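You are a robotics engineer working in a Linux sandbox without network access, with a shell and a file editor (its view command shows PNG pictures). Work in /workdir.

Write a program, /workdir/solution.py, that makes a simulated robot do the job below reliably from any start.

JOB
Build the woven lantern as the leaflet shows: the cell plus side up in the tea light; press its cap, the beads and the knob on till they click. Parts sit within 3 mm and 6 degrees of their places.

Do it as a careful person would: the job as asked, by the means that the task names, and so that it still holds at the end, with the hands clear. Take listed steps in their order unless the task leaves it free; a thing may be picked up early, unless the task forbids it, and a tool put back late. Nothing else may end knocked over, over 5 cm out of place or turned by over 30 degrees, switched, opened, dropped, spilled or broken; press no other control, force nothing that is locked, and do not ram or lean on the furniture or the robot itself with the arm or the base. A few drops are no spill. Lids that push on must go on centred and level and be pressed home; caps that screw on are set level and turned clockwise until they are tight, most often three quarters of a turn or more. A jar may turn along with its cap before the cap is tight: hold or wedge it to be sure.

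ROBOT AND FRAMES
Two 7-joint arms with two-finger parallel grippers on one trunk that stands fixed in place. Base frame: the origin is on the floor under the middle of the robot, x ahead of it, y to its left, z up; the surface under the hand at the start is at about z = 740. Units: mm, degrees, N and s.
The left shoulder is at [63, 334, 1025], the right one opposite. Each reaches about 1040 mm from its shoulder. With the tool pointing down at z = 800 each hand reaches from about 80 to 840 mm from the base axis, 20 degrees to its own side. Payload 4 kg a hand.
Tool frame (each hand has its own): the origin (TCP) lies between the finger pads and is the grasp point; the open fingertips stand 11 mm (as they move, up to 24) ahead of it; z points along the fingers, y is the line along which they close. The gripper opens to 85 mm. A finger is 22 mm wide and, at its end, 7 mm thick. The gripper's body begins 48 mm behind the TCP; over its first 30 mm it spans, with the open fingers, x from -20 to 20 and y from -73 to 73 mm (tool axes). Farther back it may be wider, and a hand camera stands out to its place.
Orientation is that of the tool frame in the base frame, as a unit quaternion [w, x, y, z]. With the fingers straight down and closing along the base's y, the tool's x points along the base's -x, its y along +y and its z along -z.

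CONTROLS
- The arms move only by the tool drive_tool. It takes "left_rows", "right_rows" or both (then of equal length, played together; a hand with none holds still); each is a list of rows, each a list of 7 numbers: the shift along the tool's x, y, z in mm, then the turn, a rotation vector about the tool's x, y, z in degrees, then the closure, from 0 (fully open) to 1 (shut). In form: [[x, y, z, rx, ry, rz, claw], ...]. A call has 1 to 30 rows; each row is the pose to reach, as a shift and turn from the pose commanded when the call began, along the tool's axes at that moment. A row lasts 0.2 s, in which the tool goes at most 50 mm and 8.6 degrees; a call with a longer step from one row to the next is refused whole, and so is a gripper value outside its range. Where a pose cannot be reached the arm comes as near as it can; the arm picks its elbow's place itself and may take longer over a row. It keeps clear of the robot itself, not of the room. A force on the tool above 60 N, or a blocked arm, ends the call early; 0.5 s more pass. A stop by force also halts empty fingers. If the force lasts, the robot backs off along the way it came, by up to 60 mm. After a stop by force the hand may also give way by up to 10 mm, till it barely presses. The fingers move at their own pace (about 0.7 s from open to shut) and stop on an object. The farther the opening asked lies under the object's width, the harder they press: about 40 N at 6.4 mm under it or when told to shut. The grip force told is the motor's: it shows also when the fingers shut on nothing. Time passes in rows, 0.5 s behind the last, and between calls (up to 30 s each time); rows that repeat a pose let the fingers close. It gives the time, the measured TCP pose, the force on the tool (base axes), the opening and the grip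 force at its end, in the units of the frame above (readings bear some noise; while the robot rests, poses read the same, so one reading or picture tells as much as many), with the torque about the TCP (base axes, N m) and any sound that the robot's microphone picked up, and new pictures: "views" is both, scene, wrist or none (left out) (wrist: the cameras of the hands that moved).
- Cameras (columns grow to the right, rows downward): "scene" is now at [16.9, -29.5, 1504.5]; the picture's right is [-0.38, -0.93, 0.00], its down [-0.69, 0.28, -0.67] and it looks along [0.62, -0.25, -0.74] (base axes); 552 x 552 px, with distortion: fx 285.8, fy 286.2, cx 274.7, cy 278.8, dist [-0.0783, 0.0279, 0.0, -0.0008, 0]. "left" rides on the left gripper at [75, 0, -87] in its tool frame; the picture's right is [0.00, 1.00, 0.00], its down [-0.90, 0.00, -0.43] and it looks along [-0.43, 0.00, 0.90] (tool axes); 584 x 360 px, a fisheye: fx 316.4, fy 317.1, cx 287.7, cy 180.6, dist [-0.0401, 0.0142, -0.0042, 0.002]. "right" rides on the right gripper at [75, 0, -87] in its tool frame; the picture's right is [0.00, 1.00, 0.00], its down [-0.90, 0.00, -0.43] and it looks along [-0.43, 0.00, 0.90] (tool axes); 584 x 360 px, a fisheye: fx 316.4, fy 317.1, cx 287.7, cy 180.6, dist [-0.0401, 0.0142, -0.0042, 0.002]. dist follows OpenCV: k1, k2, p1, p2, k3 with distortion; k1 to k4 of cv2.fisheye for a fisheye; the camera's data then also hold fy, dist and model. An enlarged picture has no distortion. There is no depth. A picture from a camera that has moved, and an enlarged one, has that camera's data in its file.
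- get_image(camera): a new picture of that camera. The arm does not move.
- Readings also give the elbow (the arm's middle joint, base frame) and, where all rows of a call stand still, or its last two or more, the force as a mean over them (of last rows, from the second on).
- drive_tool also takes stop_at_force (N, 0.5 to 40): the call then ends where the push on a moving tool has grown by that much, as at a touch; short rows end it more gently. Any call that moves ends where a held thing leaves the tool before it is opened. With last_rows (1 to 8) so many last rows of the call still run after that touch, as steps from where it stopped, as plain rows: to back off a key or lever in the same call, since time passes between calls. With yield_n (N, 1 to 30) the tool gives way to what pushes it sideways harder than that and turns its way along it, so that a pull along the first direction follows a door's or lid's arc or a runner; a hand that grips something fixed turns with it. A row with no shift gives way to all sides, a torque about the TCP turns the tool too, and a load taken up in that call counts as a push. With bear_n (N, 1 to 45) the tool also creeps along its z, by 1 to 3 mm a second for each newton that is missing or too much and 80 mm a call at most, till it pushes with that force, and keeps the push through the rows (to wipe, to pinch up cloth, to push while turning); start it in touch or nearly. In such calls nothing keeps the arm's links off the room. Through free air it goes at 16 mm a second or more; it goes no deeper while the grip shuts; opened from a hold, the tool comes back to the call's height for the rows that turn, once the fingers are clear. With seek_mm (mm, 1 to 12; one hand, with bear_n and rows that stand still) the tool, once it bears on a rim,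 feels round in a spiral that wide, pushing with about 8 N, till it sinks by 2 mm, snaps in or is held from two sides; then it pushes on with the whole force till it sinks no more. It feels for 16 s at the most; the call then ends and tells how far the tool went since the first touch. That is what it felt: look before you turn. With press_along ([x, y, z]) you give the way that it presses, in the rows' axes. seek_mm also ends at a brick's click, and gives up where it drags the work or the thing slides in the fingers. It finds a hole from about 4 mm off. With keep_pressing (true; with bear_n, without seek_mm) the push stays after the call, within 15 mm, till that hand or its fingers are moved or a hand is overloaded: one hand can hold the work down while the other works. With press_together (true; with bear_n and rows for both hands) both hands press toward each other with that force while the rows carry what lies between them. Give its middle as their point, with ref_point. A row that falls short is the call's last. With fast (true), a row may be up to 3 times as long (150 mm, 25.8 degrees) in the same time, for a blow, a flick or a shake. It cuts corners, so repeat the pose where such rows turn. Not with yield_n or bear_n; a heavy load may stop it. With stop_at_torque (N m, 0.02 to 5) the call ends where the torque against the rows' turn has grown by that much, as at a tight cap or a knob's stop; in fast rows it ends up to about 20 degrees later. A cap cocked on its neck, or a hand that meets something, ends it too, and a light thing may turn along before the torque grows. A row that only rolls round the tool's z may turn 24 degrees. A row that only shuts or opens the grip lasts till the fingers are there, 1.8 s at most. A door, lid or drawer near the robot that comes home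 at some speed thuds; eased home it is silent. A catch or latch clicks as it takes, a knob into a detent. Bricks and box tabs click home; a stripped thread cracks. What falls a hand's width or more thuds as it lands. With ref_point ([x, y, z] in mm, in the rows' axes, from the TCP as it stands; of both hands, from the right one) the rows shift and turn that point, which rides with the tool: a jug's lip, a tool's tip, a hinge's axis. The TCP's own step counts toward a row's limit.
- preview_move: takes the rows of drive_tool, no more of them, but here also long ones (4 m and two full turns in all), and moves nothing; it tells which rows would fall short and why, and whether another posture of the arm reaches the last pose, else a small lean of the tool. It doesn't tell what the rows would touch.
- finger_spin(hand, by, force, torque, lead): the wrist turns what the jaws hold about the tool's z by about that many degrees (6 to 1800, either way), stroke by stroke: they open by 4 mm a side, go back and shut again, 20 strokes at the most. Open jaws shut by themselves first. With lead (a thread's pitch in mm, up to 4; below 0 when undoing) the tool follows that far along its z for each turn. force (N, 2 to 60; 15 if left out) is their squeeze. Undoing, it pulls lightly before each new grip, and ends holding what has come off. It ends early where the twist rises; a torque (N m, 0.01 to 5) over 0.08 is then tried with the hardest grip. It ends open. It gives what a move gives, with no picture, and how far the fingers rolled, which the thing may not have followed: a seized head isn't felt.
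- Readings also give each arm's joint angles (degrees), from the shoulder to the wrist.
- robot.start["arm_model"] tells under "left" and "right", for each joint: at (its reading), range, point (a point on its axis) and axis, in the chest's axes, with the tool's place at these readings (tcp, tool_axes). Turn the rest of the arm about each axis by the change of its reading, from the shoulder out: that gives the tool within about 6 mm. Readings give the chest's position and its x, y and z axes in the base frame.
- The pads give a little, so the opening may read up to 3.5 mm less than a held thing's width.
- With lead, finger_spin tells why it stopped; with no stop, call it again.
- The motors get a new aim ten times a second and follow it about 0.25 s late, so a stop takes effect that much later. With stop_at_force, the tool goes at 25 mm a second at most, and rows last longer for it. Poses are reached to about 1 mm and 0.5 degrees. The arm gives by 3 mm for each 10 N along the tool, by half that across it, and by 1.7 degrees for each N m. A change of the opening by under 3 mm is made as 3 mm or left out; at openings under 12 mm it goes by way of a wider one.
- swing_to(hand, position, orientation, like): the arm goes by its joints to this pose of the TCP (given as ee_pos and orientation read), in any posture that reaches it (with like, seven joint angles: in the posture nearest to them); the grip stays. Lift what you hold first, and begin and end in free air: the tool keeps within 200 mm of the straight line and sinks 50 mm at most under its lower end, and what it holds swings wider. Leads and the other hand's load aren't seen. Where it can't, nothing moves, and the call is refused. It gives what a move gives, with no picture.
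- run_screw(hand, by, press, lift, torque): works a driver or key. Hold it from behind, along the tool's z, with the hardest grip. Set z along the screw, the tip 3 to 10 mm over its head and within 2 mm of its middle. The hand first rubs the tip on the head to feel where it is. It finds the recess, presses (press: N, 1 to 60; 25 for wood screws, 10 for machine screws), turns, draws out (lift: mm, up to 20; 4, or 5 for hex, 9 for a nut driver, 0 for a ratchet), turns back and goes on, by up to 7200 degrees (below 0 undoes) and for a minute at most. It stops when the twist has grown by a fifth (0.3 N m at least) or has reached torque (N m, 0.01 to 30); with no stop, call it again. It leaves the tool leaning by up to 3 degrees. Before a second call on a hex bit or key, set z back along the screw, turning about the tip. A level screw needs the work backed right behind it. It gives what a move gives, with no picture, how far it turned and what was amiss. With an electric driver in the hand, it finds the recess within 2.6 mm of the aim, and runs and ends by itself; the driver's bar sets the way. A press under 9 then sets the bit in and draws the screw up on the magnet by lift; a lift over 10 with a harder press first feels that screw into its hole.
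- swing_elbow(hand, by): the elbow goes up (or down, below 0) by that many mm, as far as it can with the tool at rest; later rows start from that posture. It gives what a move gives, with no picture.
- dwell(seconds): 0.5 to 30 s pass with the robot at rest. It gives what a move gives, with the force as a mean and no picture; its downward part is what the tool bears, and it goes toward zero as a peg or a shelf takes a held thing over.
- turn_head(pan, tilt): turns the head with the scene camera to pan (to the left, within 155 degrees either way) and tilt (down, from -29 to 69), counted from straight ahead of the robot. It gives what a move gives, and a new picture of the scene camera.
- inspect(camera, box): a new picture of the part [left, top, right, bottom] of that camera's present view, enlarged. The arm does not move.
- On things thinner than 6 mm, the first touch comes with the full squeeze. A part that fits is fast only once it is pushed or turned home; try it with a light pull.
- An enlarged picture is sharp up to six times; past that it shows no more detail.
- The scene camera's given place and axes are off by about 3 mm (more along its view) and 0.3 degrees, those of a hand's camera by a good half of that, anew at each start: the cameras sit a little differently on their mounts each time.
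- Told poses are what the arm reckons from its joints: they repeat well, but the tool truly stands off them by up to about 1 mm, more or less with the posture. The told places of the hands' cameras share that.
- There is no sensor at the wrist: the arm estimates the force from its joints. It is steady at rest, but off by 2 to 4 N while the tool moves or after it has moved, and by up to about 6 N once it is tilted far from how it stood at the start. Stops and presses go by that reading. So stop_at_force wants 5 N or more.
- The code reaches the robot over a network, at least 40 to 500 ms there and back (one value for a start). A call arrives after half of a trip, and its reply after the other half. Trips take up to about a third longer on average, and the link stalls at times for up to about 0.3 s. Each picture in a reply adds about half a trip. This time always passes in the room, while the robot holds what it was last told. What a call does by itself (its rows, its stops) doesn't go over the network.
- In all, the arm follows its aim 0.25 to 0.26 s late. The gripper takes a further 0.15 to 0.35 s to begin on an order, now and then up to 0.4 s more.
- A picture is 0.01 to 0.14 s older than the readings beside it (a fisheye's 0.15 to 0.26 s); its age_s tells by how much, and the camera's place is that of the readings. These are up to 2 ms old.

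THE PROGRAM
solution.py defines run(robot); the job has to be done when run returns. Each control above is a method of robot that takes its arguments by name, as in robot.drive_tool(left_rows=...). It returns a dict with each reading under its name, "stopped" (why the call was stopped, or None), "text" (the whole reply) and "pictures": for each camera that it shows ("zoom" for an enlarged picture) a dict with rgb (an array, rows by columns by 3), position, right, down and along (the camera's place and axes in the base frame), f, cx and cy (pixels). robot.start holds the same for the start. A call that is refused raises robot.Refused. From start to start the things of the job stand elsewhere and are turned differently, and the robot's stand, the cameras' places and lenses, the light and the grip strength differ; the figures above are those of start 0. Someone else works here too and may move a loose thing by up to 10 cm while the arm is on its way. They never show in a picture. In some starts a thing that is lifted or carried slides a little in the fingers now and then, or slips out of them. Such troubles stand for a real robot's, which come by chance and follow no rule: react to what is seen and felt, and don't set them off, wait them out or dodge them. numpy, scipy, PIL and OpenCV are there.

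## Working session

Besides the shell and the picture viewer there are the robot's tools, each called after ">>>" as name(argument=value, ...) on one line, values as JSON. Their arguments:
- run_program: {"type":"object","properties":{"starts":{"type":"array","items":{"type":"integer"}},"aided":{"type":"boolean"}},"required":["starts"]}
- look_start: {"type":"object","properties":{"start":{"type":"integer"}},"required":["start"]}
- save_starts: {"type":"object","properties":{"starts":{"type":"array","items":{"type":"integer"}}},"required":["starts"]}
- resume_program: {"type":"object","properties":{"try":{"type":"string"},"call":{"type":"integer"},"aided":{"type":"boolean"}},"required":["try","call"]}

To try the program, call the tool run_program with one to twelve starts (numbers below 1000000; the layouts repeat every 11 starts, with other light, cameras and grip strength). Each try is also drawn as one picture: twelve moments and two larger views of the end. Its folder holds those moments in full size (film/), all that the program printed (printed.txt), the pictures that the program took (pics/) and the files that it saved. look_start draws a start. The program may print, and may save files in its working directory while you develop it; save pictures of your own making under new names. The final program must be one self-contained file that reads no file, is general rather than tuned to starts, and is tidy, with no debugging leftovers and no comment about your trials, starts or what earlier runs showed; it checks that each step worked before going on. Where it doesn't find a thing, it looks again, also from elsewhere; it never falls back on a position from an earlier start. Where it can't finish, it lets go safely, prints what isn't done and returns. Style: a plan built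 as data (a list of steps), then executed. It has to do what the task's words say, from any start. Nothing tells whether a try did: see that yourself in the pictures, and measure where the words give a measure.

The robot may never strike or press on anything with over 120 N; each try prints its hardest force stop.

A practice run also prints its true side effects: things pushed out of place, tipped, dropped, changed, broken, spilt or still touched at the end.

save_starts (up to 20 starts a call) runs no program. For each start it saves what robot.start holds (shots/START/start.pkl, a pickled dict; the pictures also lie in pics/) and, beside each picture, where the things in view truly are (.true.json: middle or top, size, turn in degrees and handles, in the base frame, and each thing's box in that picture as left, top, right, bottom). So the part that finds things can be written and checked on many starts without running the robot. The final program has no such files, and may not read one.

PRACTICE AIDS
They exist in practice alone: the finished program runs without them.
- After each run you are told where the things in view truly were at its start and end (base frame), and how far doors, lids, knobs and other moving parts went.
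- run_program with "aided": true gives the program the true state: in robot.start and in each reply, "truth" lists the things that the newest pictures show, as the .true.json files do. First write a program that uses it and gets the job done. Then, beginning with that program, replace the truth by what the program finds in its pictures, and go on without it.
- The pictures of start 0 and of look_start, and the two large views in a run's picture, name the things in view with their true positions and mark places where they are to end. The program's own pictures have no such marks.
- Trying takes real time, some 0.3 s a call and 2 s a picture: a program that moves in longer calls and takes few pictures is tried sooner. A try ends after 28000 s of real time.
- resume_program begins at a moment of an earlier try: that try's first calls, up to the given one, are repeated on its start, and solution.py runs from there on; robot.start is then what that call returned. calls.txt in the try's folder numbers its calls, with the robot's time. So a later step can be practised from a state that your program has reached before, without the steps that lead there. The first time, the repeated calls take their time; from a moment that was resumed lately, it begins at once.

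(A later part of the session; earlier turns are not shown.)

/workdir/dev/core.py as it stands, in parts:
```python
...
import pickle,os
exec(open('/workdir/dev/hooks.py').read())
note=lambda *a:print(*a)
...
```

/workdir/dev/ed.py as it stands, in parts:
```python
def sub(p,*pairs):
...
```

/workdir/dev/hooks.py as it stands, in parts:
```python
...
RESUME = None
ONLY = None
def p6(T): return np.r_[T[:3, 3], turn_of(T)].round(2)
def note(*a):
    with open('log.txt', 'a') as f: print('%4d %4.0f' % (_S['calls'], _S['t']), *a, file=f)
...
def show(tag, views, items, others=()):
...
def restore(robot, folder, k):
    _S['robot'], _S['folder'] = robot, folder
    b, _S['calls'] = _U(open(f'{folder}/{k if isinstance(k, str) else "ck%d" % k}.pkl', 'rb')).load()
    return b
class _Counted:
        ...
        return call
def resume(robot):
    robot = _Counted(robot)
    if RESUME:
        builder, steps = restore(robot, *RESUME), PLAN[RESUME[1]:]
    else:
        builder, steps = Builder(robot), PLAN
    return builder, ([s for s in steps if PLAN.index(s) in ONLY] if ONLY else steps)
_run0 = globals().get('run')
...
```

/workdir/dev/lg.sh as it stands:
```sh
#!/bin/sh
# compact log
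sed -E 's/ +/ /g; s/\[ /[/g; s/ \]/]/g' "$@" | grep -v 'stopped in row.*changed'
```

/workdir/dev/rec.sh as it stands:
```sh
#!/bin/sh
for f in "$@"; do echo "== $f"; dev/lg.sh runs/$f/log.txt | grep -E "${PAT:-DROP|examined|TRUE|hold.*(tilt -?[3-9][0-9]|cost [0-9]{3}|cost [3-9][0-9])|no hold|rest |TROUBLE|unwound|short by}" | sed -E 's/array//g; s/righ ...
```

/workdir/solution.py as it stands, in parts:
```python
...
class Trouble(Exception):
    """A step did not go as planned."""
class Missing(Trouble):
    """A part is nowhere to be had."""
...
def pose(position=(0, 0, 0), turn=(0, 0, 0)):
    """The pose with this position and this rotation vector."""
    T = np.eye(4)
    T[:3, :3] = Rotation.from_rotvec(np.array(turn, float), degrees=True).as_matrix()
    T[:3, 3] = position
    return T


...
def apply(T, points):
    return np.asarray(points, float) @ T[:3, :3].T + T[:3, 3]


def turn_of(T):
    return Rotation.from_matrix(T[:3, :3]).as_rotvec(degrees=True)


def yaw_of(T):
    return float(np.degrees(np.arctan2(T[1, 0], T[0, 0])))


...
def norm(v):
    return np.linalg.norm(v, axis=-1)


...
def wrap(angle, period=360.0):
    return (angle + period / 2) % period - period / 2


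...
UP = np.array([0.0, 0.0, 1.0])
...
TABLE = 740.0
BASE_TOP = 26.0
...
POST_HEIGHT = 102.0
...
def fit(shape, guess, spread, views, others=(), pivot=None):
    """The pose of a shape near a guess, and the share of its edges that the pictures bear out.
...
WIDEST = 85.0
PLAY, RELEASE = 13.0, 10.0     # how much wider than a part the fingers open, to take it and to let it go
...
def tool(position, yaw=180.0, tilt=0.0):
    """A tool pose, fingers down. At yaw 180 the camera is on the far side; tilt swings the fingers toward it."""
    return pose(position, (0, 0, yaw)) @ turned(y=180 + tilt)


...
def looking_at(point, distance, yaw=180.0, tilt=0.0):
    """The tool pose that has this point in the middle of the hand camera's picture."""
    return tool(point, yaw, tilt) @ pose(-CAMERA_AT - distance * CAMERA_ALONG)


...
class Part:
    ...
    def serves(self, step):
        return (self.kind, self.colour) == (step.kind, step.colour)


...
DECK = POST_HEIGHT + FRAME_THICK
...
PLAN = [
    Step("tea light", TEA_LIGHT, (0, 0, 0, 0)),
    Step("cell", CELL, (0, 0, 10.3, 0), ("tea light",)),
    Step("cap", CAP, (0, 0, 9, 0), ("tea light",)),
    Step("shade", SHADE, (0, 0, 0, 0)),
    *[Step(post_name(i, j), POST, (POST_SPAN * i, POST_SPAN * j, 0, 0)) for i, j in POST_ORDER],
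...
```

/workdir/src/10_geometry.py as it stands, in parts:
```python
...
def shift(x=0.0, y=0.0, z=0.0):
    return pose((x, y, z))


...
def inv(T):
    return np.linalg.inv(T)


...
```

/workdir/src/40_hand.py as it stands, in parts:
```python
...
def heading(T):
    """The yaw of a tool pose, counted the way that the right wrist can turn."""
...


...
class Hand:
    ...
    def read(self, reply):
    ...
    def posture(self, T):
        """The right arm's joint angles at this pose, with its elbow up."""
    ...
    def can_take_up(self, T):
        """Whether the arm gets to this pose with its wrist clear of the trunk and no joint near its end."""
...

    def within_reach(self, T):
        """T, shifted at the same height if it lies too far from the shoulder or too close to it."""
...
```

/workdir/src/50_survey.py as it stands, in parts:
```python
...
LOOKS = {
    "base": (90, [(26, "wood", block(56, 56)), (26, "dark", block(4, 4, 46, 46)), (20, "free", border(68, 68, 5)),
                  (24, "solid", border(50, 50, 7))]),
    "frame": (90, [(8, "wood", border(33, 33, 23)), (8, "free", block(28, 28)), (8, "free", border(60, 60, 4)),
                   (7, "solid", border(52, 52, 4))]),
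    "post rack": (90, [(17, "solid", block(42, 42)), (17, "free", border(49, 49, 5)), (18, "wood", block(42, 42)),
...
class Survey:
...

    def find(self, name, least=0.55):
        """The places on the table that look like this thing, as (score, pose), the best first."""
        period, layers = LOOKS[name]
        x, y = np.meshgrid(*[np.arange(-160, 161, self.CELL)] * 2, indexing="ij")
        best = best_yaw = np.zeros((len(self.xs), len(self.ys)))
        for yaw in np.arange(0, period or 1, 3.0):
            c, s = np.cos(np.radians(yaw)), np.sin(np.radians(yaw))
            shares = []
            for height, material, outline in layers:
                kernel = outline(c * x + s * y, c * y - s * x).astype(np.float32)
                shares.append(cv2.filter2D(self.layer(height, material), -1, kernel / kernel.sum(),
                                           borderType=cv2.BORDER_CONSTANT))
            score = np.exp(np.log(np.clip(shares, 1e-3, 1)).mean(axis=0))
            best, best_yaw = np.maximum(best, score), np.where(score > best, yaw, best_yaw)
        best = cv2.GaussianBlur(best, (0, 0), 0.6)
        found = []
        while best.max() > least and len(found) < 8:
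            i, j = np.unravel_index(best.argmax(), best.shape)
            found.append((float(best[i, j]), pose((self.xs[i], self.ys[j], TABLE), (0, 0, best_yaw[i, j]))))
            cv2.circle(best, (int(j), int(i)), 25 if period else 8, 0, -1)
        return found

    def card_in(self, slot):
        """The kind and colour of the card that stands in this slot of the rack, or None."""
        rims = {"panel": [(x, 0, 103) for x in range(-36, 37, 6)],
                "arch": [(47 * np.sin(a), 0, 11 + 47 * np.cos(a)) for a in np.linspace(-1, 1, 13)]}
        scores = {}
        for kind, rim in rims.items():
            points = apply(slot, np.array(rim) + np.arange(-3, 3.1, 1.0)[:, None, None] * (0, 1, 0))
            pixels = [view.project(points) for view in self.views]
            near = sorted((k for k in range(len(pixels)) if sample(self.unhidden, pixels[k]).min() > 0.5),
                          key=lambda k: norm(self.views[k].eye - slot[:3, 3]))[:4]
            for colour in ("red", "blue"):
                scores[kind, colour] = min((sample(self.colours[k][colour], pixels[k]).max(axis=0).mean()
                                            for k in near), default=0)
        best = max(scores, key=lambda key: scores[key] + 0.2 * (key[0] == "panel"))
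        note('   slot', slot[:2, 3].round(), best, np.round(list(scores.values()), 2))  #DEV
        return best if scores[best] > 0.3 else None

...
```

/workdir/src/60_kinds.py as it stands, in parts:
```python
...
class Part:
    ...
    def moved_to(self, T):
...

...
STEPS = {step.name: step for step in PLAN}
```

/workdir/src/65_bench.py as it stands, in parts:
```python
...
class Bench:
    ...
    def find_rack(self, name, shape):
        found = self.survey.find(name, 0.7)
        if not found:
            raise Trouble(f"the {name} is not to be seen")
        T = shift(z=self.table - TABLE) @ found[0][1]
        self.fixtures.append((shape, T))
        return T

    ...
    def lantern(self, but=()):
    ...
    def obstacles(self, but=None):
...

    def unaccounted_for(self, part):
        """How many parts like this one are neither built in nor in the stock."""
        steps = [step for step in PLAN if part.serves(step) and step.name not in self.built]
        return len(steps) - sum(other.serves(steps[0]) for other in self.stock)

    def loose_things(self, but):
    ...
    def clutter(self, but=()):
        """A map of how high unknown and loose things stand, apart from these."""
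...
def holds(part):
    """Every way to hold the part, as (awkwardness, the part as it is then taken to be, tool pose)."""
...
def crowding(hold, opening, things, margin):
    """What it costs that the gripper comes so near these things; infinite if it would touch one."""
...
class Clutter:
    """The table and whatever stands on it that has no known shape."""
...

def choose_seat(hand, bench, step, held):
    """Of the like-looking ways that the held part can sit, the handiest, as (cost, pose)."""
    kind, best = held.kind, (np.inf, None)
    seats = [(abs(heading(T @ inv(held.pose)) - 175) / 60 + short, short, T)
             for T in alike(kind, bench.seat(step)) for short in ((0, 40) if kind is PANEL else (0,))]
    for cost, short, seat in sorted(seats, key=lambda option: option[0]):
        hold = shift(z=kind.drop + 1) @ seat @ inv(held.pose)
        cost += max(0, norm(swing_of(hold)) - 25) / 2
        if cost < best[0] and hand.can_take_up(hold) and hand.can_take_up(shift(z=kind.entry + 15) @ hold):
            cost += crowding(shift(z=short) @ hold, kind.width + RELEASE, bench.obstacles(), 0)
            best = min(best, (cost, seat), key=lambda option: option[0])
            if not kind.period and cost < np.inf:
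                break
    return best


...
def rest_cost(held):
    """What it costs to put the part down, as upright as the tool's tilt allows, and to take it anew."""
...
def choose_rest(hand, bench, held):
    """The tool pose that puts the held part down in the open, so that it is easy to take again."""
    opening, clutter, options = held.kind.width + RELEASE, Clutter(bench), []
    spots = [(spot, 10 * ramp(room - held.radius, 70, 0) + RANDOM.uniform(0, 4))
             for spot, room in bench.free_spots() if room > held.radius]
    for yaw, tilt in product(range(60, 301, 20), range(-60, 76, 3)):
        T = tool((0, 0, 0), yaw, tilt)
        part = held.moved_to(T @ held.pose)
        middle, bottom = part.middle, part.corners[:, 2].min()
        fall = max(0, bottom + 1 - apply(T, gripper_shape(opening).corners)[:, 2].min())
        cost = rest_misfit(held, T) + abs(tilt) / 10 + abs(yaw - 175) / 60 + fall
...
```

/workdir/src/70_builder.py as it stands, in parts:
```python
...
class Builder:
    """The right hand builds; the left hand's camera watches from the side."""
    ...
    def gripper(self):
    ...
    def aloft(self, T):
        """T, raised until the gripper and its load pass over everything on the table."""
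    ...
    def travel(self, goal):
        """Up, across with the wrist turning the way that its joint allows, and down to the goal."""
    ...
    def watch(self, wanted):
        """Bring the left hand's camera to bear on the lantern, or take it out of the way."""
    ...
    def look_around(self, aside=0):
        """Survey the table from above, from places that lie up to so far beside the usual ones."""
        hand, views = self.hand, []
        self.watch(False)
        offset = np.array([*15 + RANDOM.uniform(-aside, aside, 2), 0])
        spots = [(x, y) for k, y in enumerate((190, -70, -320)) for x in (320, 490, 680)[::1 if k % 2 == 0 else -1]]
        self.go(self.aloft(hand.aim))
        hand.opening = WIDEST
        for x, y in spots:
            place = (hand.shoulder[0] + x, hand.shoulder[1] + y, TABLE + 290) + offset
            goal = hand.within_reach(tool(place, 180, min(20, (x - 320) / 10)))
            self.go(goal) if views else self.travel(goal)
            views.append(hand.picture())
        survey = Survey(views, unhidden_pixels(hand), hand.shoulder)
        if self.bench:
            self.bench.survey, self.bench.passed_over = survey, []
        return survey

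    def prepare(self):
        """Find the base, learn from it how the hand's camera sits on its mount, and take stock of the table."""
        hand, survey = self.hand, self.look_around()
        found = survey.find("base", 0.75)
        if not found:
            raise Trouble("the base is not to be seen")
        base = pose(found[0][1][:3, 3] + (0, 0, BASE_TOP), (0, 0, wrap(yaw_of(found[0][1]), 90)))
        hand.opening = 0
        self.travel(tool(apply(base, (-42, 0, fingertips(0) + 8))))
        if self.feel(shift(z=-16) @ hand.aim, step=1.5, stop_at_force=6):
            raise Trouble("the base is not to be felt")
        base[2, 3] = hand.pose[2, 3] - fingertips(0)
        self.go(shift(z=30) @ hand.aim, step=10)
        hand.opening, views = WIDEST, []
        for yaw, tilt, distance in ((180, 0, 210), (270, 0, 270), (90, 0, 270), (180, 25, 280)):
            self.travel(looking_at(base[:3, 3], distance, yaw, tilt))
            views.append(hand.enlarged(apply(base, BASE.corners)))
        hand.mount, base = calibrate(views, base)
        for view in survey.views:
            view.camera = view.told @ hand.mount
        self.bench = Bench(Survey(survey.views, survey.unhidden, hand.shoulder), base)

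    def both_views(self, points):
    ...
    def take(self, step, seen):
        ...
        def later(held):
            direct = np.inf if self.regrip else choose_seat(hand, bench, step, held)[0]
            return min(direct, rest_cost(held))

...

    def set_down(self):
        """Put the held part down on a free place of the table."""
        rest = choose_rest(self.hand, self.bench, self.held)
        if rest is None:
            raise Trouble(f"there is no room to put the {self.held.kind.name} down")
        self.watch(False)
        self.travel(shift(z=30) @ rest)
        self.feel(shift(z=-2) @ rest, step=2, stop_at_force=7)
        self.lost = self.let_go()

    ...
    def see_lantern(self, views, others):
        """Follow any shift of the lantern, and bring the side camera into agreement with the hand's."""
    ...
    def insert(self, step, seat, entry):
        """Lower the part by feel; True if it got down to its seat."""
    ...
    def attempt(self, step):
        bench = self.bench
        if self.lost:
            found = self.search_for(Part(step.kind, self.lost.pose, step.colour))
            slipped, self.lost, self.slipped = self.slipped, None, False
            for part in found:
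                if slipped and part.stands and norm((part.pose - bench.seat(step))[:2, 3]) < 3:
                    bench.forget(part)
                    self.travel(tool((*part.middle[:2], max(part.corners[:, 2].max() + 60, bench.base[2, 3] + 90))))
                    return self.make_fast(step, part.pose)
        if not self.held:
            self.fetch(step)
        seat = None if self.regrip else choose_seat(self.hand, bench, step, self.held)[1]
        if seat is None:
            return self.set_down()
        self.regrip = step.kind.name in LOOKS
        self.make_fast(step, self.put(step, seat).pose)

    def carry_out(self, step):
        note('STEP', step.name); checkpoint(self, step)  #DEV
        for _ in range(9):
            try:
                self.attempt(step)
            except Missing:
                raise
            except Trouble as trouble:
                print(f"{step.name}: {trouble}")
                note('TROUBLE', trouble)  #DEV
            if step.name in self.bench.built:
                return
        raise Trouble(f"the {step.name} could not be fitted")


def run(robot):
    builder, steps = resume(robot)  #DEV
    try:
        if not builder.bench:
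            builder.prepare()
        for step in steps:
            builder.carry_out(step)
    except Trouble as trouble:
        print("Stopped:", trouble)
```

```bash
cd /workdir; N=60 dev/rec.sh 032_start14 032_start15 032_start17; N=90 dev/rec.sh 032_start16
```

```text
== 032_start14
 65 137 TROUBLE the cell has slipped out of the fingers
 95 201 examined [524.7 -233.4 754.4] lean 121 q 0.29
 104 233 examined [652.1 -379.9 768.2] lean 1 q 0.82
 104 233 TRUE [([653.0, -380.0, 768.0], 0)] FOUND [(([652., -380., 768.]), 0)] cpu 41
 238 511 hold [775.2 -138.4 757.77 0. 0. 0.] yaw 180 tilt 30 roll 0 cost 10.6 w 14 [1. 0. 86.]
 388 800 DROP row 0
 390 804 TROUBLE the bead has slipped out of the fingers
 421 866 examined [490.2 -372.4 747.2] lean 1 q 0.98
 421 866 TRUE [([491.0, -372.0, 749.0], 0)] FOUND [(([490., -372., 748.]), 0)] cpu 24
 453 946 DROP row 4
 455 951 TROUBLE the bead has slipped out of the fingers
 485 1013 examined [795. -266.7 748.5] lean 122 q 0.98
 495 1046 examined [713.4 -331. 747.2] lean 0 q 0.00
 495 1046 TRUE [([672.0, -464.0, 885.0], 0)] FOUND [(([795., -267., 750.]), 122)] cpu 38
 502 1086 rest [476.78 -510.45 751.69 -58.74 69.69 64.13] yaw 260 tilt 42 cost 102.7 lean 85
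 540 1172 examined [478.5 -501.8 748.6] lean 88 q 1.00
 549 1205 examined [795. -266.7 749.8] lean 0 q 0.00
 549 1205 TRUE [([672.0, -464.0, 885.0], 0)] FOUND [(([479., -502., 749.]), 88)] cpu 36
 549 1205 hold [477.22 -509.47 749.16 -88.13 7.66 -7.66] yaw 260 tilt -30 roll -0 cost 113.1 w 19 [0. -5. 9.]
 557 1245 rest [625.22 -247.59 745.35 -0.51 1.99 -150.01] yaw 120 tilt 57 cost 16.6 lean 2
 593 1325 examined [624.5 -249.1 747.4] lean 1 q 1.00
 603 1358 examined [478.5 -501.8 749.4] lean 0 q 0.00
 603 1358 TRUE [([672.0, -464.0, 885.0], 0)] FOUND [(([624., -249., 748.]), 0)] cpu 37
 635 1436 DROP row 7
 637 1443 TROUBLE the bead has slipped out of the fingers
 667 1503 examined [543.6 -420. 747.3] lean 0 q 0.99
 678 1534 examined [450. -457.2 747.3] lean 0 q 0.00
 678 1534 TRUE [([672.0, -463.0, 885.0], 0)] FOUND [(([544., -420., 748.]), 0)] cpu 30
 678 1534 no hold [543.64 -420. 739.77 0. 0. 0.]
 726 1644 no hold [543.64 -420. 739.77 0. 0. 0.]
 756 1714 examined [543.5 -420.2 747.5] lean 0 q 0.98
 756 1714 TRUE [([672.0, -463.0, 885.0], 0)] FOUND [(([544., -420., 748.]), 0)] cpu 21
 756 1714 no hold [543.53 -420.19 739.77 0. 0. 0.]
 785 1793 examined [543.5 -419.8 748.2] lean 0 q 0.97
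 785 1793 TRUE [([672.0, -463.0, 885.0], 0)] FOUND [(([544., -420., 748.]), 0)] cpu 21
 785 1793 no hold [543.52 -419.78 739.77 0. 0. 0.]
== 032_start15
 162 265 hold [775.9 -192.3 757.69 0. 0. 0.] yaw 180 tilt 5 roll 0 cost 93.0 w 14 [0. 0. 85.]
 186 301 hold [775.9 -138.3 757.69 0. 0. 0.] yaw 180 tilt 30 roll 0 cost 10.3 w 14 [1. 0. 86.]
 280 448 hold [757.9 -627.3 744.69 0. 0. 90.] yaw 90 tilt 30 roll 0 cost 16.2 w 2 [0. 0. 91.]
 329 522 hold [740.9 -93.3 739.69 0. 0. 0.] yaw 270 tilt 20 roll 0 cost 40.2 w 19 [0. -1. 14.]
 416 657 DROP row 0
 418 661 TROUBLE the bead has slipped out of the fingers
 448 712 examined [509.7 -277.5 747.2] lean 1 q 1.00
 448 712 TRUE [([671.0, -463.0, 885.0], 0)] FOUND [(([510., -277., 747.]), 0)] cpu 24
 567 902 DROP row 6
 569 907 TROUBLE the knob has slipped out of the fingers
 599 958 examined [491.3 -529.2 749.6] lean 1 q 0.84
 599 958 TRUE [] FOUND [(([491., -529., 750.]), 0)] cpu 23
== 032_start17
 189 299 hold [776.4 -138.5 757.84 0. 0. 0.] yaw 180 tilt 30 roll 0 cost 10.8 w 14 [1. 0. 86.]
 480 740 DROP row 3
 482 745 TROUBLE the knob has slipped out of the fingers
 514 797 examined [448.3 -488.4 750.8] lean 115 q 0.88
 514 797 TRUE [] FOUND [(([448., -488., 753.]), 115)] cpu 24
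 514 797 hold [443.37 -480.52 756.95 98.85 58.05 1.8] yaw 122 tilt -35 roll -1 cost 132.8 w 25 [-1. 2. 10.]
 521 835 rest [787.14 -256.48 743.93 -2.82 17.17 139.13] yaw 260 tilt 66 cost 31.6 lean 13
 557 902 examined [788.3 -257.5 750.7] lean 2 q 0.79
 557 902 TRUE [] FOUND [(([788., -258., 750.]), 0)] cpu 24
== 032_start16
 189 297 hold [775.4 -140.3 757.53 0. 0. 0.] yaw 180 tilt 30 roll 0 cost 10.4 w 14 [1. 0. 86.]
 367 569 DROP row 3
 369 573 TROUBLE the bead has slipped out of the fingers
 399 622 examined [651.1 -177.8 747.1] lean 0 q 0.00
 408 648 examined [760.1 -170.6 764.8] lean 0 q 0.85
 408 648 TRUE [([486.0, -509.0, 749.0], 0), ([672.0, -464.0, 885.0], 0)] FOUND [(([760., -171., 765.]), 0)] cpu 38
 442 720 DROP row 2
 444 724 TROUBLE the bead has slipped out of the fingers
 475 776 examined [457.7 -644.2 748.6] lean 87 q 0.84
 484 805 examined [485.5 -510.4 747.2] lean 0 q 0.00
 484 805 TRUE [([459.0, -644.0, 749.0], 89), ([672.0, -464.0, 885.0], 0)] FOUND [(([458., -644., 749.]), 87)] cpu 38
 491 841 rest [789.02 -462.98 743.68 1. 0.47 -50.32] yaw 100 tilt 66 cost 22.0 lean 1
 528 908 examined [787.7 -465.2 746.6] lean 55 q 0.78
 537 938 examined [457.7 -644.2 749.2] lean 0 q 0.00
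 537 938 TRUE [([789.0, -465.0, 749.0], 0), ([672.0, -464.0, 885.0], 0)] FOUND [(([788., -465., 750.]), 55)] cpu 38
 544 975 rest [419.77 -214.07 741.16 -0.14 -0.11 99.92] yaw 220 tilt -30 cost 7.3 lean 0
 579 1035 examined [427.5 -205.1 748.1] lean 124 q 0.82
 588 1066 examined [787.7 -465.2 749.8] lean 0 q 0.00
 588 1066 TRUE [([429.0, -204.0, 749.0], 123), ([672.0, -464.0, 885.0], 0)] FOUND [(([427., -205., 750.]), 124)] cpu 37
 588 1066 hold [420.96 -205.79 753.91 -2.97 124.03 5.15] yaw 185 tilt -35 roll -3 cost 144.8 w 19 [-4. -0. 5.]
 599 1108 rest [788.52 -460.09 748.17 16.26 18.97 -78.87] yaw 100 tilt 66 cost 47.1 lean 23
 634 1174 examined [787.8 -460. 746.7] lean 0 q 1.00
 644 1206 examined [427.5 -205.1 749.5] lean 0 q 0.00
 644 1206 TRUE [([789.0, -459.0, 749.0], 0), ([672.0, -464.0, 885.0], 0)] FOUND [(([788., -460., 747.]), 0)] cpu 36
 705 1313 DROP row 4
 707 1318 TROUBLE the arch has slipped out of the fingers
 738 1369 examined [476.1 -556.8 740.9] lean 89 q 0.78
 738 1369 TRUE [([481.0, -558.0, 741.0], 90)] FOUND [(([476., -557., 741.]), 89)] cpu 21
 747 1407 rest [373.26 -299.39 743.99 -2.86 -120.5 -130.8] yaw 120 tilt -0 cost 11.2 lean 85
 751 1414 TROUBLE the arch has slipped out of the fingers
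 781 1463 examined [390.4 -272.2 741.] lean 90 q 0.86
 781 1463 TRUE [([392.0, -276.0, 741.0], 90)] FOUND [(([390., -272., 741.]), 90)] cpu 23
 790 1503 rest [641.07 -268.34 743.62 33.73 -99.49 -106.09] yaw 160 tilt -0 cost 15.1 lean 85
 826 1568 examined [623.7 -247.2 741.] lean 90 q 0.88
 826 1568 TRUE [([627.0, -250.0, 741.0], 90)] FOUND [(([624., -247., 741.]), 90)] cpu 23
 826 1568 hold [639.61 -268.03 741.21 35.5 -105.69 -105.77] yaw 157 tilt 40 roll 0 cost 61.4 w 14 [-39. 14. 20.]
 957 1762 TROUBLE the arch doesn't go into its seat
 957 1762 rest [357.18 -584.41 744.15 39.51 98.12 109.42] yaw 80 tilt 30 cost 18.7 lean 85
 960 1769 TROUBLE the arch has slipped out of the fingers
 990 1817 examined [494.9 -585.7 757.6] lean 91 q 0.81
 990 1817 TRUE [([496.0, -581.0, 758.0], 91)] FOUND [(([495., -586., 758.]), 91)] cpu 20
 997 1855 rest [380.98 -249.52 744.03 -13.74 -114.2 122.7] yaw 240 tilt -6 cost 14.5 lean 86
1033 1918 examined [375.1 -277.9 741.1] lean 90 q 0.85
1033 1918 TRUE [([377.0, -273.0, 741.0], 90)] FOUND [(([375., -278., 741.]), 90)] cpu 24
1033 1918 hold [380.69 -252.33 741.15 -13.23 -120.56 120.95] yaw 108 tilt -50 roll -0 cost 56.7 w 14 [38. -14. 22.]
1099 2041 TROUBLE the arch doesn't sit right
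1129 2094 examined [376.6 -270.8 737.3] lean 82 q 0.01
1138 2122 examined [634.5 -422.2 900.1] lean 20 q 0.82
1138 2122 TRUE [([626.0, -421.0, 898.0], 7)] FOUND [(([634., -422., 900.]), 20)] cpu 37
1138 2122 no hold [625.85 -419.11 875.54 6.94 19.2 0.58]
1158 2162 no hold [625.85 -419.11 875.54 6.94 19.2 0.58]
1187 2215 examined [625.4 -422.4 901.7] lean 6 q 0.75
1187 2215 TRUE [([626.0, -421.0, 898.0], 7)] FOUND [(([625., -422., 902.]), 6)] cpu 21
1187 2215 no hold [625.68 -419.59 875.68 6.11 -0.57 -0.43]
1216 2279 examined [628.4 -422.3 901.5] lean 9 q 0.85
1216 2279 TRUE [([626.0, -421.0, 898.0], 7)] FOUND [(([628., -422., 901.]), 9)] cpu 22
1216 2279 no hold [625.9 -419.22 875.59 8.5 -10.64 179.47]
```

```bash
cd /workdir; cat > /tmp/t.py <<'EOF'
exec(open('/workdir/dev/core.py').read())
b=restore(None,'runs/032_start14','lost678'); hand,bench=b.hand,b.bench
seen=bench.stock[-1]; obstacles, clutter = bench.obstacles(seen), Clutter(bench, [seen.thing])
for cost,part,hold in holds(seen):
    tilt=np.degrees(np.arcsin(hold[2,0]))
    if round(heading(hold))%45==0 and round(tilt)%15==0 and tilt>-20:
        print(round(heading(hold)),round(tilt),hand.can_take_up(hold),hand.posture(hold).round(),clutter.cost(hold,31.8),crowding(hold,31.8,obstacles,.8),crowding(hold,21.8,[part.thing],0))
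EOF
python3 /tmp/t.py; dev/lg.sh runs/032_start16/log.txt | awk '($1>=738 && $1<=751)||($1>=826 && $1<=880)||($1>=1033 && $1<=1099)' | grep -v lantern | cut -c1-150
```

```text
270 -15 True [ 0. 45.  0. 99. 25. 39. 70.] 1.6500000000000001 inf 8.403927066036777
270 0 True [-10.  45.   0.  97.  -0.  38. 100.] 0.1 inf 8.277348014537136
270 15 True [-19.  48.   0.  92. -20.  47. 124.] 2.35 inf 8.154745436257748
270 30 True [-27.  54.   0.  86. -31.  59. 138.] 10.7 inf 8.192257663062787
270 45 True [-33.  62.   0.  77. -38.  73. 145.] 37.150000000000006 inf 8.345659032420409
270 60 True [-37.  72.   0.  67. -44.  88. 148.] 38.2 inf 8.388704045053743
90 -15 True [-19.  48.   0.  92. -20.  47. -56.] 2.4000000000000004 inf 8.403927066036777
90 0 True [-10.  45.   0.  97.  -0.  38. -80.] 0.05 inf 8.277348014537136
90 15 True [   0.   45.    0.   99.   25.   39. -110.] 0.9500000000000001 inf 8.154745436257713
90 30 True [   9.   49.    0.   98.   43.   47. -133.] 0.9 inf 8.192257663062787
90 45 True [  17.   56.    0.   94.   52.   59. -147.] 3.25 inf 8.345659032420409
90 60 False [  22.   65.    0.   88.   57.   72. -154.] 2.7 inf 8.388704045053707
315 -15 True [ -3.  41.   0. 111.  31.  20. 110.] 87.65 inf 7.500078993911096
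315 0 True [-10.  45.   0.  97.  -0.  38. 145.] 87.10000000000001 inf 7.500078993911092
315 15 False [-15.  52.   0.  81.  -9.  60. 155.] 73.55000000000001 inf 7.500078993911287
315 30 False [-18.  63.   0.  63. -13.  82. 158.] 66.7 inf 7.500078993911287
315 45 False [-21.  76.   0.  40. -17. 105. 158.] 112.55000000000001 inf 7.50007899391119
315 60 False [-23.  90.   0.  20. -24. 126. 154.] 114.10000000000001 inf 7.500078993911378
135 -15 True [-15.  52.   0.  81.  -9.  60. -25.] 61.5 inf 7.50007899391119
135 0 True [-10.  45.   0.  97.  -0.  38. -35.] 79.35000000000001 inf 7.500078993911092
135 15 True [ -3.  41.   0. 111.  31.  20. -70.] 76.05000000000001 inf 7.500078993911287
135 30 True [   5.   42.    0.  122.  100.   23. -146.] 72.55 inf 7.500078993911287
135 45 False [  13.   49.    0.  129.  120.   44. -177.] 75.35000000000001 inf 7.500078993911287
135 60 False [  22.   61.    0.  130.  119.   65. -192.] 61.0 inf 7.500078993911287
0 -15 False [ -12.   40.    0.  114.  -15.   12. -154.] 64.95 inf 8.403927066036976
0 0 False [ -10.   45.    0.   97.   -0.   38. -170.] 88.85 inf 8.277348014537097
0 15 False [  -8.   54.    0.   78.    2.   64. -173.] 90.75 inf 8.15474543625795
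0 30 False [  -7.   65.    0.   56.    4.   88. -174.] 90.95 inf 8.192257663062747
0 45 False [  -7.   83.    0.   25.    5.  117. -173.] 87.30000000000001 inf 8.345659032420375
0 60 False [  -6.   89.    0.   20.    7.  130. -172.] 71.3 inf 8.388704045053778
180 -15 True [-8. 54.  0. 78.  2. 64.  7.] 109.95 inf 8.403927066037049
180 0 True [-10.  45.   0.  97.  -0.  38.  10.] 103.05000000000001 inf 8.277348014537097
180 15 False [-12.  40.   0. 114. -15.  12.  26.] 85.9 inf 8.154745436257814
180 30 False [ -15.   41.    0.  129. -158.   20.  172.] 65.0 inf 8.192257663062747
180 45 False [ -18.   50.    0.  140. -164.   55.  184.] 49.75 inf 8.345659032420375
180 60 False [ -23.   68.    0.  144. -160.   90.  192.] 63.35 7.594111854625693 8.388704045053778
45 -15 True [-19.  42.   0. 106. -30.  28. -90.] 0.95 inf 7.500078993911287
45 0 True [ -10.   45.    0.   97.   -0.   38. -125.] 0.8500000000000001 inf 7.50007899391119
45 15 True [  -3.   51.    0.   85.   13.   55. -141.] 3.6 inf 7.50007899391119
45 30 True [   3.   59.    0.   72.   20.   73. -148.] 4.3 inf 7.500078993911287
45 45 True [   7.   70.    0.   56.   26.   92. -150.] 4.5 inf 7.50007899391119
45 60 False [   9.   83.    0.   36.   33.  112. -147.] 5.3500000000000005 inf 7.500078993911287
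225 -15 True [-3. 51.  0. 85. 13. 55. 39.] 5.15 inf 7.500078993911092
225 0 True [-10.  45.   0.  97.  -0.  38.  55.] 1.5 inf 7.50007899391119
225 15 True [-19.  42.   0. 106. -30.  28.  90.] 0.75 inf 7.50007899391119
225 30 True [-28.  45.   0. 112. -66.  32. 134.] 1.3 inf 7.500078993911287
225 45 False [-37.  51.   0. 115. -83.  45. 160.] 0.6000000000000001 inf 7.50007899391119
225 60 False [-45.  61.   0. 113. -87.  60. 173.] 0.30000000000000004 inf 7.500078993911287
 738 1369 examined [476.1 -556.8 740.9] lean 89 q 0.78
 738 1369 credible 386 386 15.0 -0.6 True
 738 1369 TRUE [([481.0, -558.0, 741.0], 90)] FOUND [(array([476., -557., 741.]), 89)] cpu 21
 738 1369 hold [498.79 -569.83 741.19 52.26 -90.12 -91.08] yaw 180 tilt 5 roll -0 cost 104.0 w 14 [-38. 10. 22.]
 745 1398 gripped 13.7 43.1 [0.8 -0.6 1.7] [0.42 0.22 0.01]
 747 1407 rest [373.26 -299.39 743.99 -2.86 -120.5 -130.8] yaw 120 tilt -0 cost 11.2 lean 85
 749 1411 > right hand out of reach, approached as far as the arm can: row 1
 749 1411 elbow [32.4 14.1 29.6 112.5 -8.1 55.6 -58.8]
 750 1413 > stopped in row 7 (right hand): the held thing left the tool; the commanded pose is now the measured one
 750 1413 left the tool at [373.19 -299.09 773.31 -2.67 -119.99 -130.94] 0.0 34.3
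 751 1414 TROUBLE the arch has slipped out of the fingers
 826 1568 examined [623.7 -247.2 741.] lean 90 q 0.88
 826 1568 credible 388 388 15.0 -0.3 True
 826 1568 TRUE [([627.0, -250.0, 741.0], 90)] FOUND [(array([624., -247., 741.]), 90)] cpu 23
 826 1568 hold [639.61 -268.03 741.21 35.5 -105.69 -105.77] yaw 157 tilt 40 roll 0 cost 61.4 w 14 [-39. 14. 20.]
 828 1594 > right hand out of reach, approached as far as the arm can: row 1
 828 1594 elbow [35.3 30.6 16.5 102.2 46.8 26.5 -84.4]
 834 1605 gripped 13.7 42.5 [3.4 -0.5 -0.2] [-0.31 -0.06 0.33]
 838 1619 > right hand out of reach, approached as far as the arm can: row 1
 838 1619 elbow [-42.6 54.2 -16. 66.3 -43.6 76.7 -27.1]
 842 1623 held change [-3.53 -0.17 -1.93 0.2 5.73 0.14] 0.68 w 13.7
 848 1632 unsettled [[-0.52, -0.83, 2.4], [-0.52, -0.77, 1.95]]
 849 1634 down [0.6 -0.13 10.54 -0.04 0.19 0.14] [1.7 1.5 -0.5]
 852 1635 held change [0.69 -0.02 0.47 0.08 -0.23 0.08] 0.68 w 13.7
 858 1644 unsettled [[-0.21, -0.2, 1.61], [-0.21, -0.47, 1.54]]
 859 1646 down [-0.22 -0.38 10.74 -0.24 -0.02 -0.06] [2.1 1.9 0.]
 862 1647 held change [0.07 -0.1 0.16 -0.01 -0.31 0.14] 0.68 w 13.7
 868 1656 unsettled [[-0.16, 0.27, 1.65], [-0.16, 0.01, 1.62]]
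 869 1658 down [0.11 0.41 10.43 -0.15 0.08 -0.19] [1.8 2.2 0.6]
 872 1659 held change [0.92 -0.05 -0.23 -0.07 -0.14 0.08] 0.66 w 13.7
 878 1668 unsettled [[-0.39, -1.14, 1.23], [-0.39, -1.08, 1.28]]
 879 1670 down [-0.4 0.05 10.13 -0.46 0.05 0.33] [2.4 2.1 0.6]
1033 1918 examined [375.1 -277.9 741.1] lean 90 q 0.85
1033 1918 credible 388 388 15.0 -0.1 True
1033 1918 TRUE [([377.0, -273.0, 741.0], 90)] FOUND [(array([375., -278., 741.]), 90)] cpu 24
1033 1918 hold [380.69 -252.33 741.15 -13.23 -120.56 120.95] yaw 108 tilt -50 roll -0 cost 56.7 w 14 [38. -14. 22.]
1040 1949 gripped 14.0 42.8 [0. 1.2 -0.5] [0.68 -0.21 0.11]
1044 1962 > right hand out of reach, approached as far as the arm can: row 1
1044 1962 elbow [20. 60.5 26.8 45.6 17. 104.4 -79.]
1048 1966 held change [-0.34 0.33 3. 0.01 -0.03 -0.28] 0.73 w 14.0
1051 1972 down [-0.24 0.41 4.94 0.26 -0.09 -0.08] [0.5 -0.5 3.]
1054 1973 held change [-0.28 0.18 -0.6 -0.02 0.04 0.03] 0.85 w 14.0
1057 1978 down [-0.69 -0.42 5.53 -0.02 0.1 0.1] [0.2 -0.9 3.1]
1060 1980 held change [0.66 0.17 -0.52 0.06 -0.04 -0.02] 0.86 w 13.7
1066 1989 unsettled [[0.31, -0.44, -0.76], [0.31, -0.44, -0.24]]
1068 1992 down [-0.31 0.68 -0.68 -0.02 0.04 -0.09] [-0.4 0.6 7.1]
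1073 1997 seated [-0. -0.4 0.35 5.8 0.02 -0.08] 0.74
1076 2004 touched -3.1
1080 2008 seated [0.08 -0.42 0.43 6.51 -1.82 -0.13] 0.77
1083 2015 touched -3.28
1087 2020 seated [0.29 -0.52 0.34 6.32 0.15 -0.01] 0.82
1090 2026 touched -2.89
1094 2031 seated [0.05 -0.4 0.38 6.64 0.5 -0.2] 0.86
1097 2037 touched -3.01
1099 2041 TROUBLE the arch doesn't sit right
```

```bash
cd /workdir; for f in runs/0[23]*/log.txt; do dev/lg.sh $f | sed -n '/STEP red arch/,$p' | grep -E "seated|down|touched" | awk -v f=$f 'BEGIN{printf "%s ",substr(f,6,11)} $3=="seated"{printf " S%s %s %s r%s q%s|",$4,$5,$6,$7,$10} $3=="down"{printf " d%s",$6} $3=="touched"{printf " t%s",$4} END{print ""}' | awk 'NF>1' | cut -c1-220; done
```

```text
020_start1/  d5.48 d3.36 d6.64 d6.04 d0.08 S[-0.56 0.28 -0.13 r-0.11 q0.89| d-0.08 S[0.16 -0.27 -0.17 r0.08 q0.92| d1.72 t0.56 S[0.19 -0.21 -0.5 r0. q0.65|
020_start10  d-0.01 S[0.16 -0.28 0.14 r0.08 q0.89| d0.67 S[0.78 -0.01 0.05 r0.13 q0.91| d1.62 t0.36 S[-0.56 0.09 -0.06 r0. q0.61|
020_start22  d0.41 S[0.05 -0.02 0.2 r-3.42 q0.94| d7.27 d0.36 S[-0.26 -0.91 0.07 r0.03 q0.94| d1.26 t0.28 S[-0.07 0.13 -0.55 r-0. q0.73|
020_start23  d6.59 d6.29 d6.65 d6.04 d-0.27 S[-1.17 -0.2 -0.16 r-0.35 q0.87| d6.75 d-0.27 S[0.14 0.3 -0.31 r-0.13 q0.94| d1.72 t0.63 S[0.18 -0.13 -0.43 r0. q0.66|
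020_start25  d0.29 S[0.26 -0.05 0.15 r0.01 q0.89| d0.2 S[0.38 -0.27 0.22 r0.01 q0.88| d2.84 t-0.22 S[-0.3 -0.48 -1.11 r0. q0.71|
020_start8/  d-0.33 S[0.5 -0.29 -0.09 r-0.13 q0.91| d0.35 S[-0.02 -0.19 -0.02 r-0.14 q0.97| d0.96 t0.06 S[-0.06 -0.05 0.71 r0. q0.7|
031_start13  d0.25 S[-0.01 -0.16 0.08 r0.21 q0.87| d0.57 S[-0.42 -0.02 -0.18 r0.18 q0.9| d2.78 t0.82 S[-0.07 -0.25 0.76 r0. q0.66|
032_start15  d6.7 d6.75 d6.31 d7.33 d0.03 S[-0.84 -0.19 0.05 r-0.26 q0.87| d0.07 S[0.22 0.18 0.36 r0.11 q0.92| d1.17 t-0.29 S[-0.07 -0.15 -0.26 r0. q0.78|
032_start16  d10.54 d10.74 d10.43 d10.13 d9.92 d9.89 d10.48 d9.75 d9.9 d9.33 d9.84 d9.35 d4.94 d5.53 d-0.68 S[-0. -0.4 0.35 r5.8 q0.74| t-3.1 S[0.08 -0.42 0.43 r6.51 q0.77| t-3.28 S[0.29 -0.52 0.34 r6.32 q0.82| t-2.89 S[
032_start17  d0.21 S[0. -0.14 0.13 r-0.04 q0.96| d-0.03 S[0.57 0.34 0.41 r-0.07 q0.96| d1.25 t-0.32 S[-0.18 -0.21 -0.38 r0. q0.79|
```

```bash
cd /workdir; cat > /tmp/t.py <<'EOF'
exec(open('/workdir/dev/core.py').read())
b=restore(None,'runs/032_start16','lost1187'); hand,bench=b.hand,b.bench
seen=bench.stock[-1]; obstacles, clutter = bench.obstacles(seen), Clutter(bench, [seen.thing])
for cost,part,hold in holds(seen)[:54]:
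    tilt=np.degrees(np.arcsin(hold[2,0]))
    if round(tilt)%15==0 and tilt>-20:
        print(round(heading(hold)),round(tilt),hand.can_take_up(hold),hand.can_take_up(hand.within_reach(shift(z=150) @ hold)),hand.posture(hold).round(),clutter.cost(hold,16),crowding(hold,16,obstacles,.8),crowding(hold,6,[part.thing],0), choose_seat(hand,bench,STEPS['red arch'],part.moved_to(inv(hold)@part.pose))[0])
EOF
python3 /tmp/t.py
```

```text
-1 -15 False False [ -14.   32.    0.   87.  -12.   49. -160.] 0.0 0.0 7.921875000000277 inf
0 0 False False [ -12.   42.    0.   66.   -6.   73. -166.] 0.0 0.0 7.921875000000277 inf
0 15 False False [ -11.   56.    0.   40.   -3.  100. -169.] 0.0 0.0 7.921875000000277 inf
1 30 False False [  -9.   68.    0.   20.   -1.  122. -170.] 0.0 0.0 7.9218750000001386 inf
2 45 False False [  -8.   73.    0.   20.    2.  133. -169.] 0.0 0.0 7.921875000000277 inf
180 -15 True False [-11.  56.   0.  40.  -3. 100.  11.] 0.0 0.0 7.921875000000277 inf
180 0 True True [-12.  42.   0.  66.  -6.  73.  14.] 0.0 0.0 7.921875000000277 inf
179 15 True True [-14.  32.   0.  87. -12.  49.  20.] 0.0 0.0 7.921875000000277 inf
178 30 True True [-16.  26.   0. 105. -33.  25.  41.] 0.0 0.0 7.921875000000277 inf
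177 45 False True [ -18.   25.    0.  121. -116.   19.  126.] 0.0 0.0 7.921875000000277 inf
```

```bash
cd /workdir; cp -r src /tmp/src_v5; cat > /tmp/e1.py <<'EOF'
import sys; sys.path.insert(0,'dev')
from ed import sub
sub('src/65_bench.py',
'def choose_seat(hand, bench, step, held):', 'def choose_seat(hand, bench, step, held, seen=None):',
'kind.width + RELEASE, bench.obstacles(), 0)', 'kind.width + RELEASE, bench.obstacles(but=seen), 0)',
'''        found = self.survey.find(name, 0.7)
        if not found:
            raise Trouble(f"the {name} is not to be seen")
        T = shift(z=self.table - TABLE) @ found[0][1]
''','''        T = shift(z=self.table - TABLE) @ self.survey.place_of(name)
''')
sub('src/50_survey.py',
'''    def card_in(self, slot):''','''    def place_of(self, name):
        found = self.find(name, 0.7)
        if not found:
            raise Trouble(f"the {name} is not to be seen")
        return found[0][1]

    def card_in(self, slot):''',
'def find(self, name, least=0.55):','def find(self, name, least):')
sub('src/70_builder.py',
('    def prepare(self):','        hand.opening = 0\n'),
'''    def prepare(self):
        """Take stock of the table; again, and from other places, if something of the kit isn't seen."""
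        for aside in (0, 25, 40):
            try:
                self.take_stock(self.look_around(aside))
            except Trouble as trouble:
                print(f"looking around: {trouble}")
            if self.bench and not any(self.bench.unaccounted_for(step) for step in PLAN if step.kind.name not in LOOKS):
                return
        if not self.bench:
            raise Missing("the base and the racks were not found")

    def take_stock(self, survey):
        """Feel for the base's height, learn from it how the hand's camera sits on its mount, and find the racks."""
        hand, found = self.hand, survey.place_of("base")
        base = pose(found[:3, 3] + BASE_TOP * UP, (0, 0, wrap(yaw_of(found), 90)))
''',
'choose_seat(hand, bench, step, held)[0]','choose_seat(hand, bench, step, held, seen)[0]',
('    def set_down(self):','        self.watch(False)\n        self.travel(shift(z=30) @ rest)'),
'''    def set_down(self, rest=None):
        """Put the held part down with the tool at this pose, or else back where it was taken."""
        rest = self.origin @ inv(self.held.pose) if rest is None else rest
''',
'            return self.set_down()\n','            return self.set_down(choose_rest(self.hand, bench, self.held))\n',
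('        raise Trouble(f"the {step.name} could not be fitted")\n',None),
'''        raise Trouble(f"the {step.name} could not be fitted")

    # ---- finishing

    def look_over(self):
        """See that pressing the knob on has left the lantern's upper parts in their places."""
        bench = self.bench
        steps = [step for step in PLAN if step.place[2] >= POST_HEIGHT]
        self.hand.opening = WIDEST
        self.travel(self.aloft(looking_at(apply(bench.base, (0, 0, DECK + 20)), 240, 215)))
        views = self.both_views(np.vstack([bench.built[step.name].corners for step in steps]))
        self.see_lantern(views, self.gripper())
        for step, seat in [(step, bench.seat(step)) for step in steps]:
            turn = 0 if step.kind.is_ball else 0.6
            T, quality = fit(step.kind.shape, seat, (1, 1, 1, turn, turn, turn), views,
                             self.gripper() + bench.lantern([step.name]))
            note('  final', step.name, p6(inv(seat) @ T), round(quality, 2))  #DEV
            if quality < 0.4 or norm((T - seat)[:3, 3]) > 3 or norm(turn_of(inv(seat) @ T)) > 6:
                del bench.built[step.name]
        show('final', views, [bench.built[s.name].thing for s in steps if s.name in bench.built])  #DEV

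    def withdraw(self):
        """Put back what is still in the fingers, and take both hands away from the lantern."""
        if self.held:
            self.set_down()
        self.watch(False)
        self.travel(tool(self.hand.shoulder + (380, -100, 0)))

    def undone(self):
        return [step.name for step in PLAN if not self.bench or step.name not in self.bench.built]


def run(robot):
    builder = Builder(robot)
    try:
        builder.prepare()
        for step in PLAN:
            builder.carry_out(step)
        builder.look_over()
    except (Trouble, robot.Refused) as trouble:
        print("Stopped:", trouble)
    try:
        builder.withdraw()
    except (Trouble, robot.Refused) as trouble:
        print("The hands could not be taken clear:", trouble)
    print("Not done: " + ", ".join(builder.undone()) if builder.undone() else "The lantern is built.")
''')
sub('src/65_bench.py',
'''    def unaccounted_for(self, part):
        """How many parts like this one are neither built in nor in the stock."""
        steps = [step for step in PLAN if part.serves(step) and step.name not in self.built]
        return len(steps) - sum(other.serves(steps[0]) for other in self.stock)
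''','''    def unaccounted_for(self, wanted):
        """How many parts of this part's or step's kind and colour are neither built in nor in the stock."""
        needed = [step for step in PLAN if (step.kind, step.colour) == (wanted.kind, wanted.colour)]
        return sum(step.name not in self.built for step in needed) - sum(part.serves(wanted) for part in self.stock)
''',
'''    """The tool pose that puts the held part down in the open, so that it is easy to take again."""
''','''    """The tool pose that puts the held part down in the open, so that it is easy to take again; or None."""
    if rest_cost(held) == np.inf:
        return None
''')
sub('dev/hooks.py', ('def resume(robot):',None),
'''_run0, _init0, _prepare0, _carry0 = globals().get('run'), Builder.__init__, Builder.prepare, Builder.carry_out
def run(robot):
    import traceback
    if RESUME:
        Builder.__init__ = lambda self, robot: self.__dict__.update(restore(robot, *RESUME).__dict__)
        Builder.prepare = lambda self: None
    Builder.carry_out = lambda self, s: _carry0(self, s) if s.name not in self.bench.built and (not ONLY or PLAN.index(s) in ONLY) else None
    if ONLY: Builder.look_over = lambda self: None
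    try: _run0(_Counted(robot))
    except Exception as e: note('CRASH', traceback.format_exc()); print('CRASH', repr(e))
''')
EOF
python3 /tmp/e1.py; dev/build.sh dev/hooks.py; python3 -c "import ast;ast.parse(open('solution.py').read());print('ok')"; cat dev/build.sh
```

```text
ok
#!/bin/sh
cd /workdir; cat src/[0-9]*.py "$@" > solution.py; python3 -m py_compile solution.py
```

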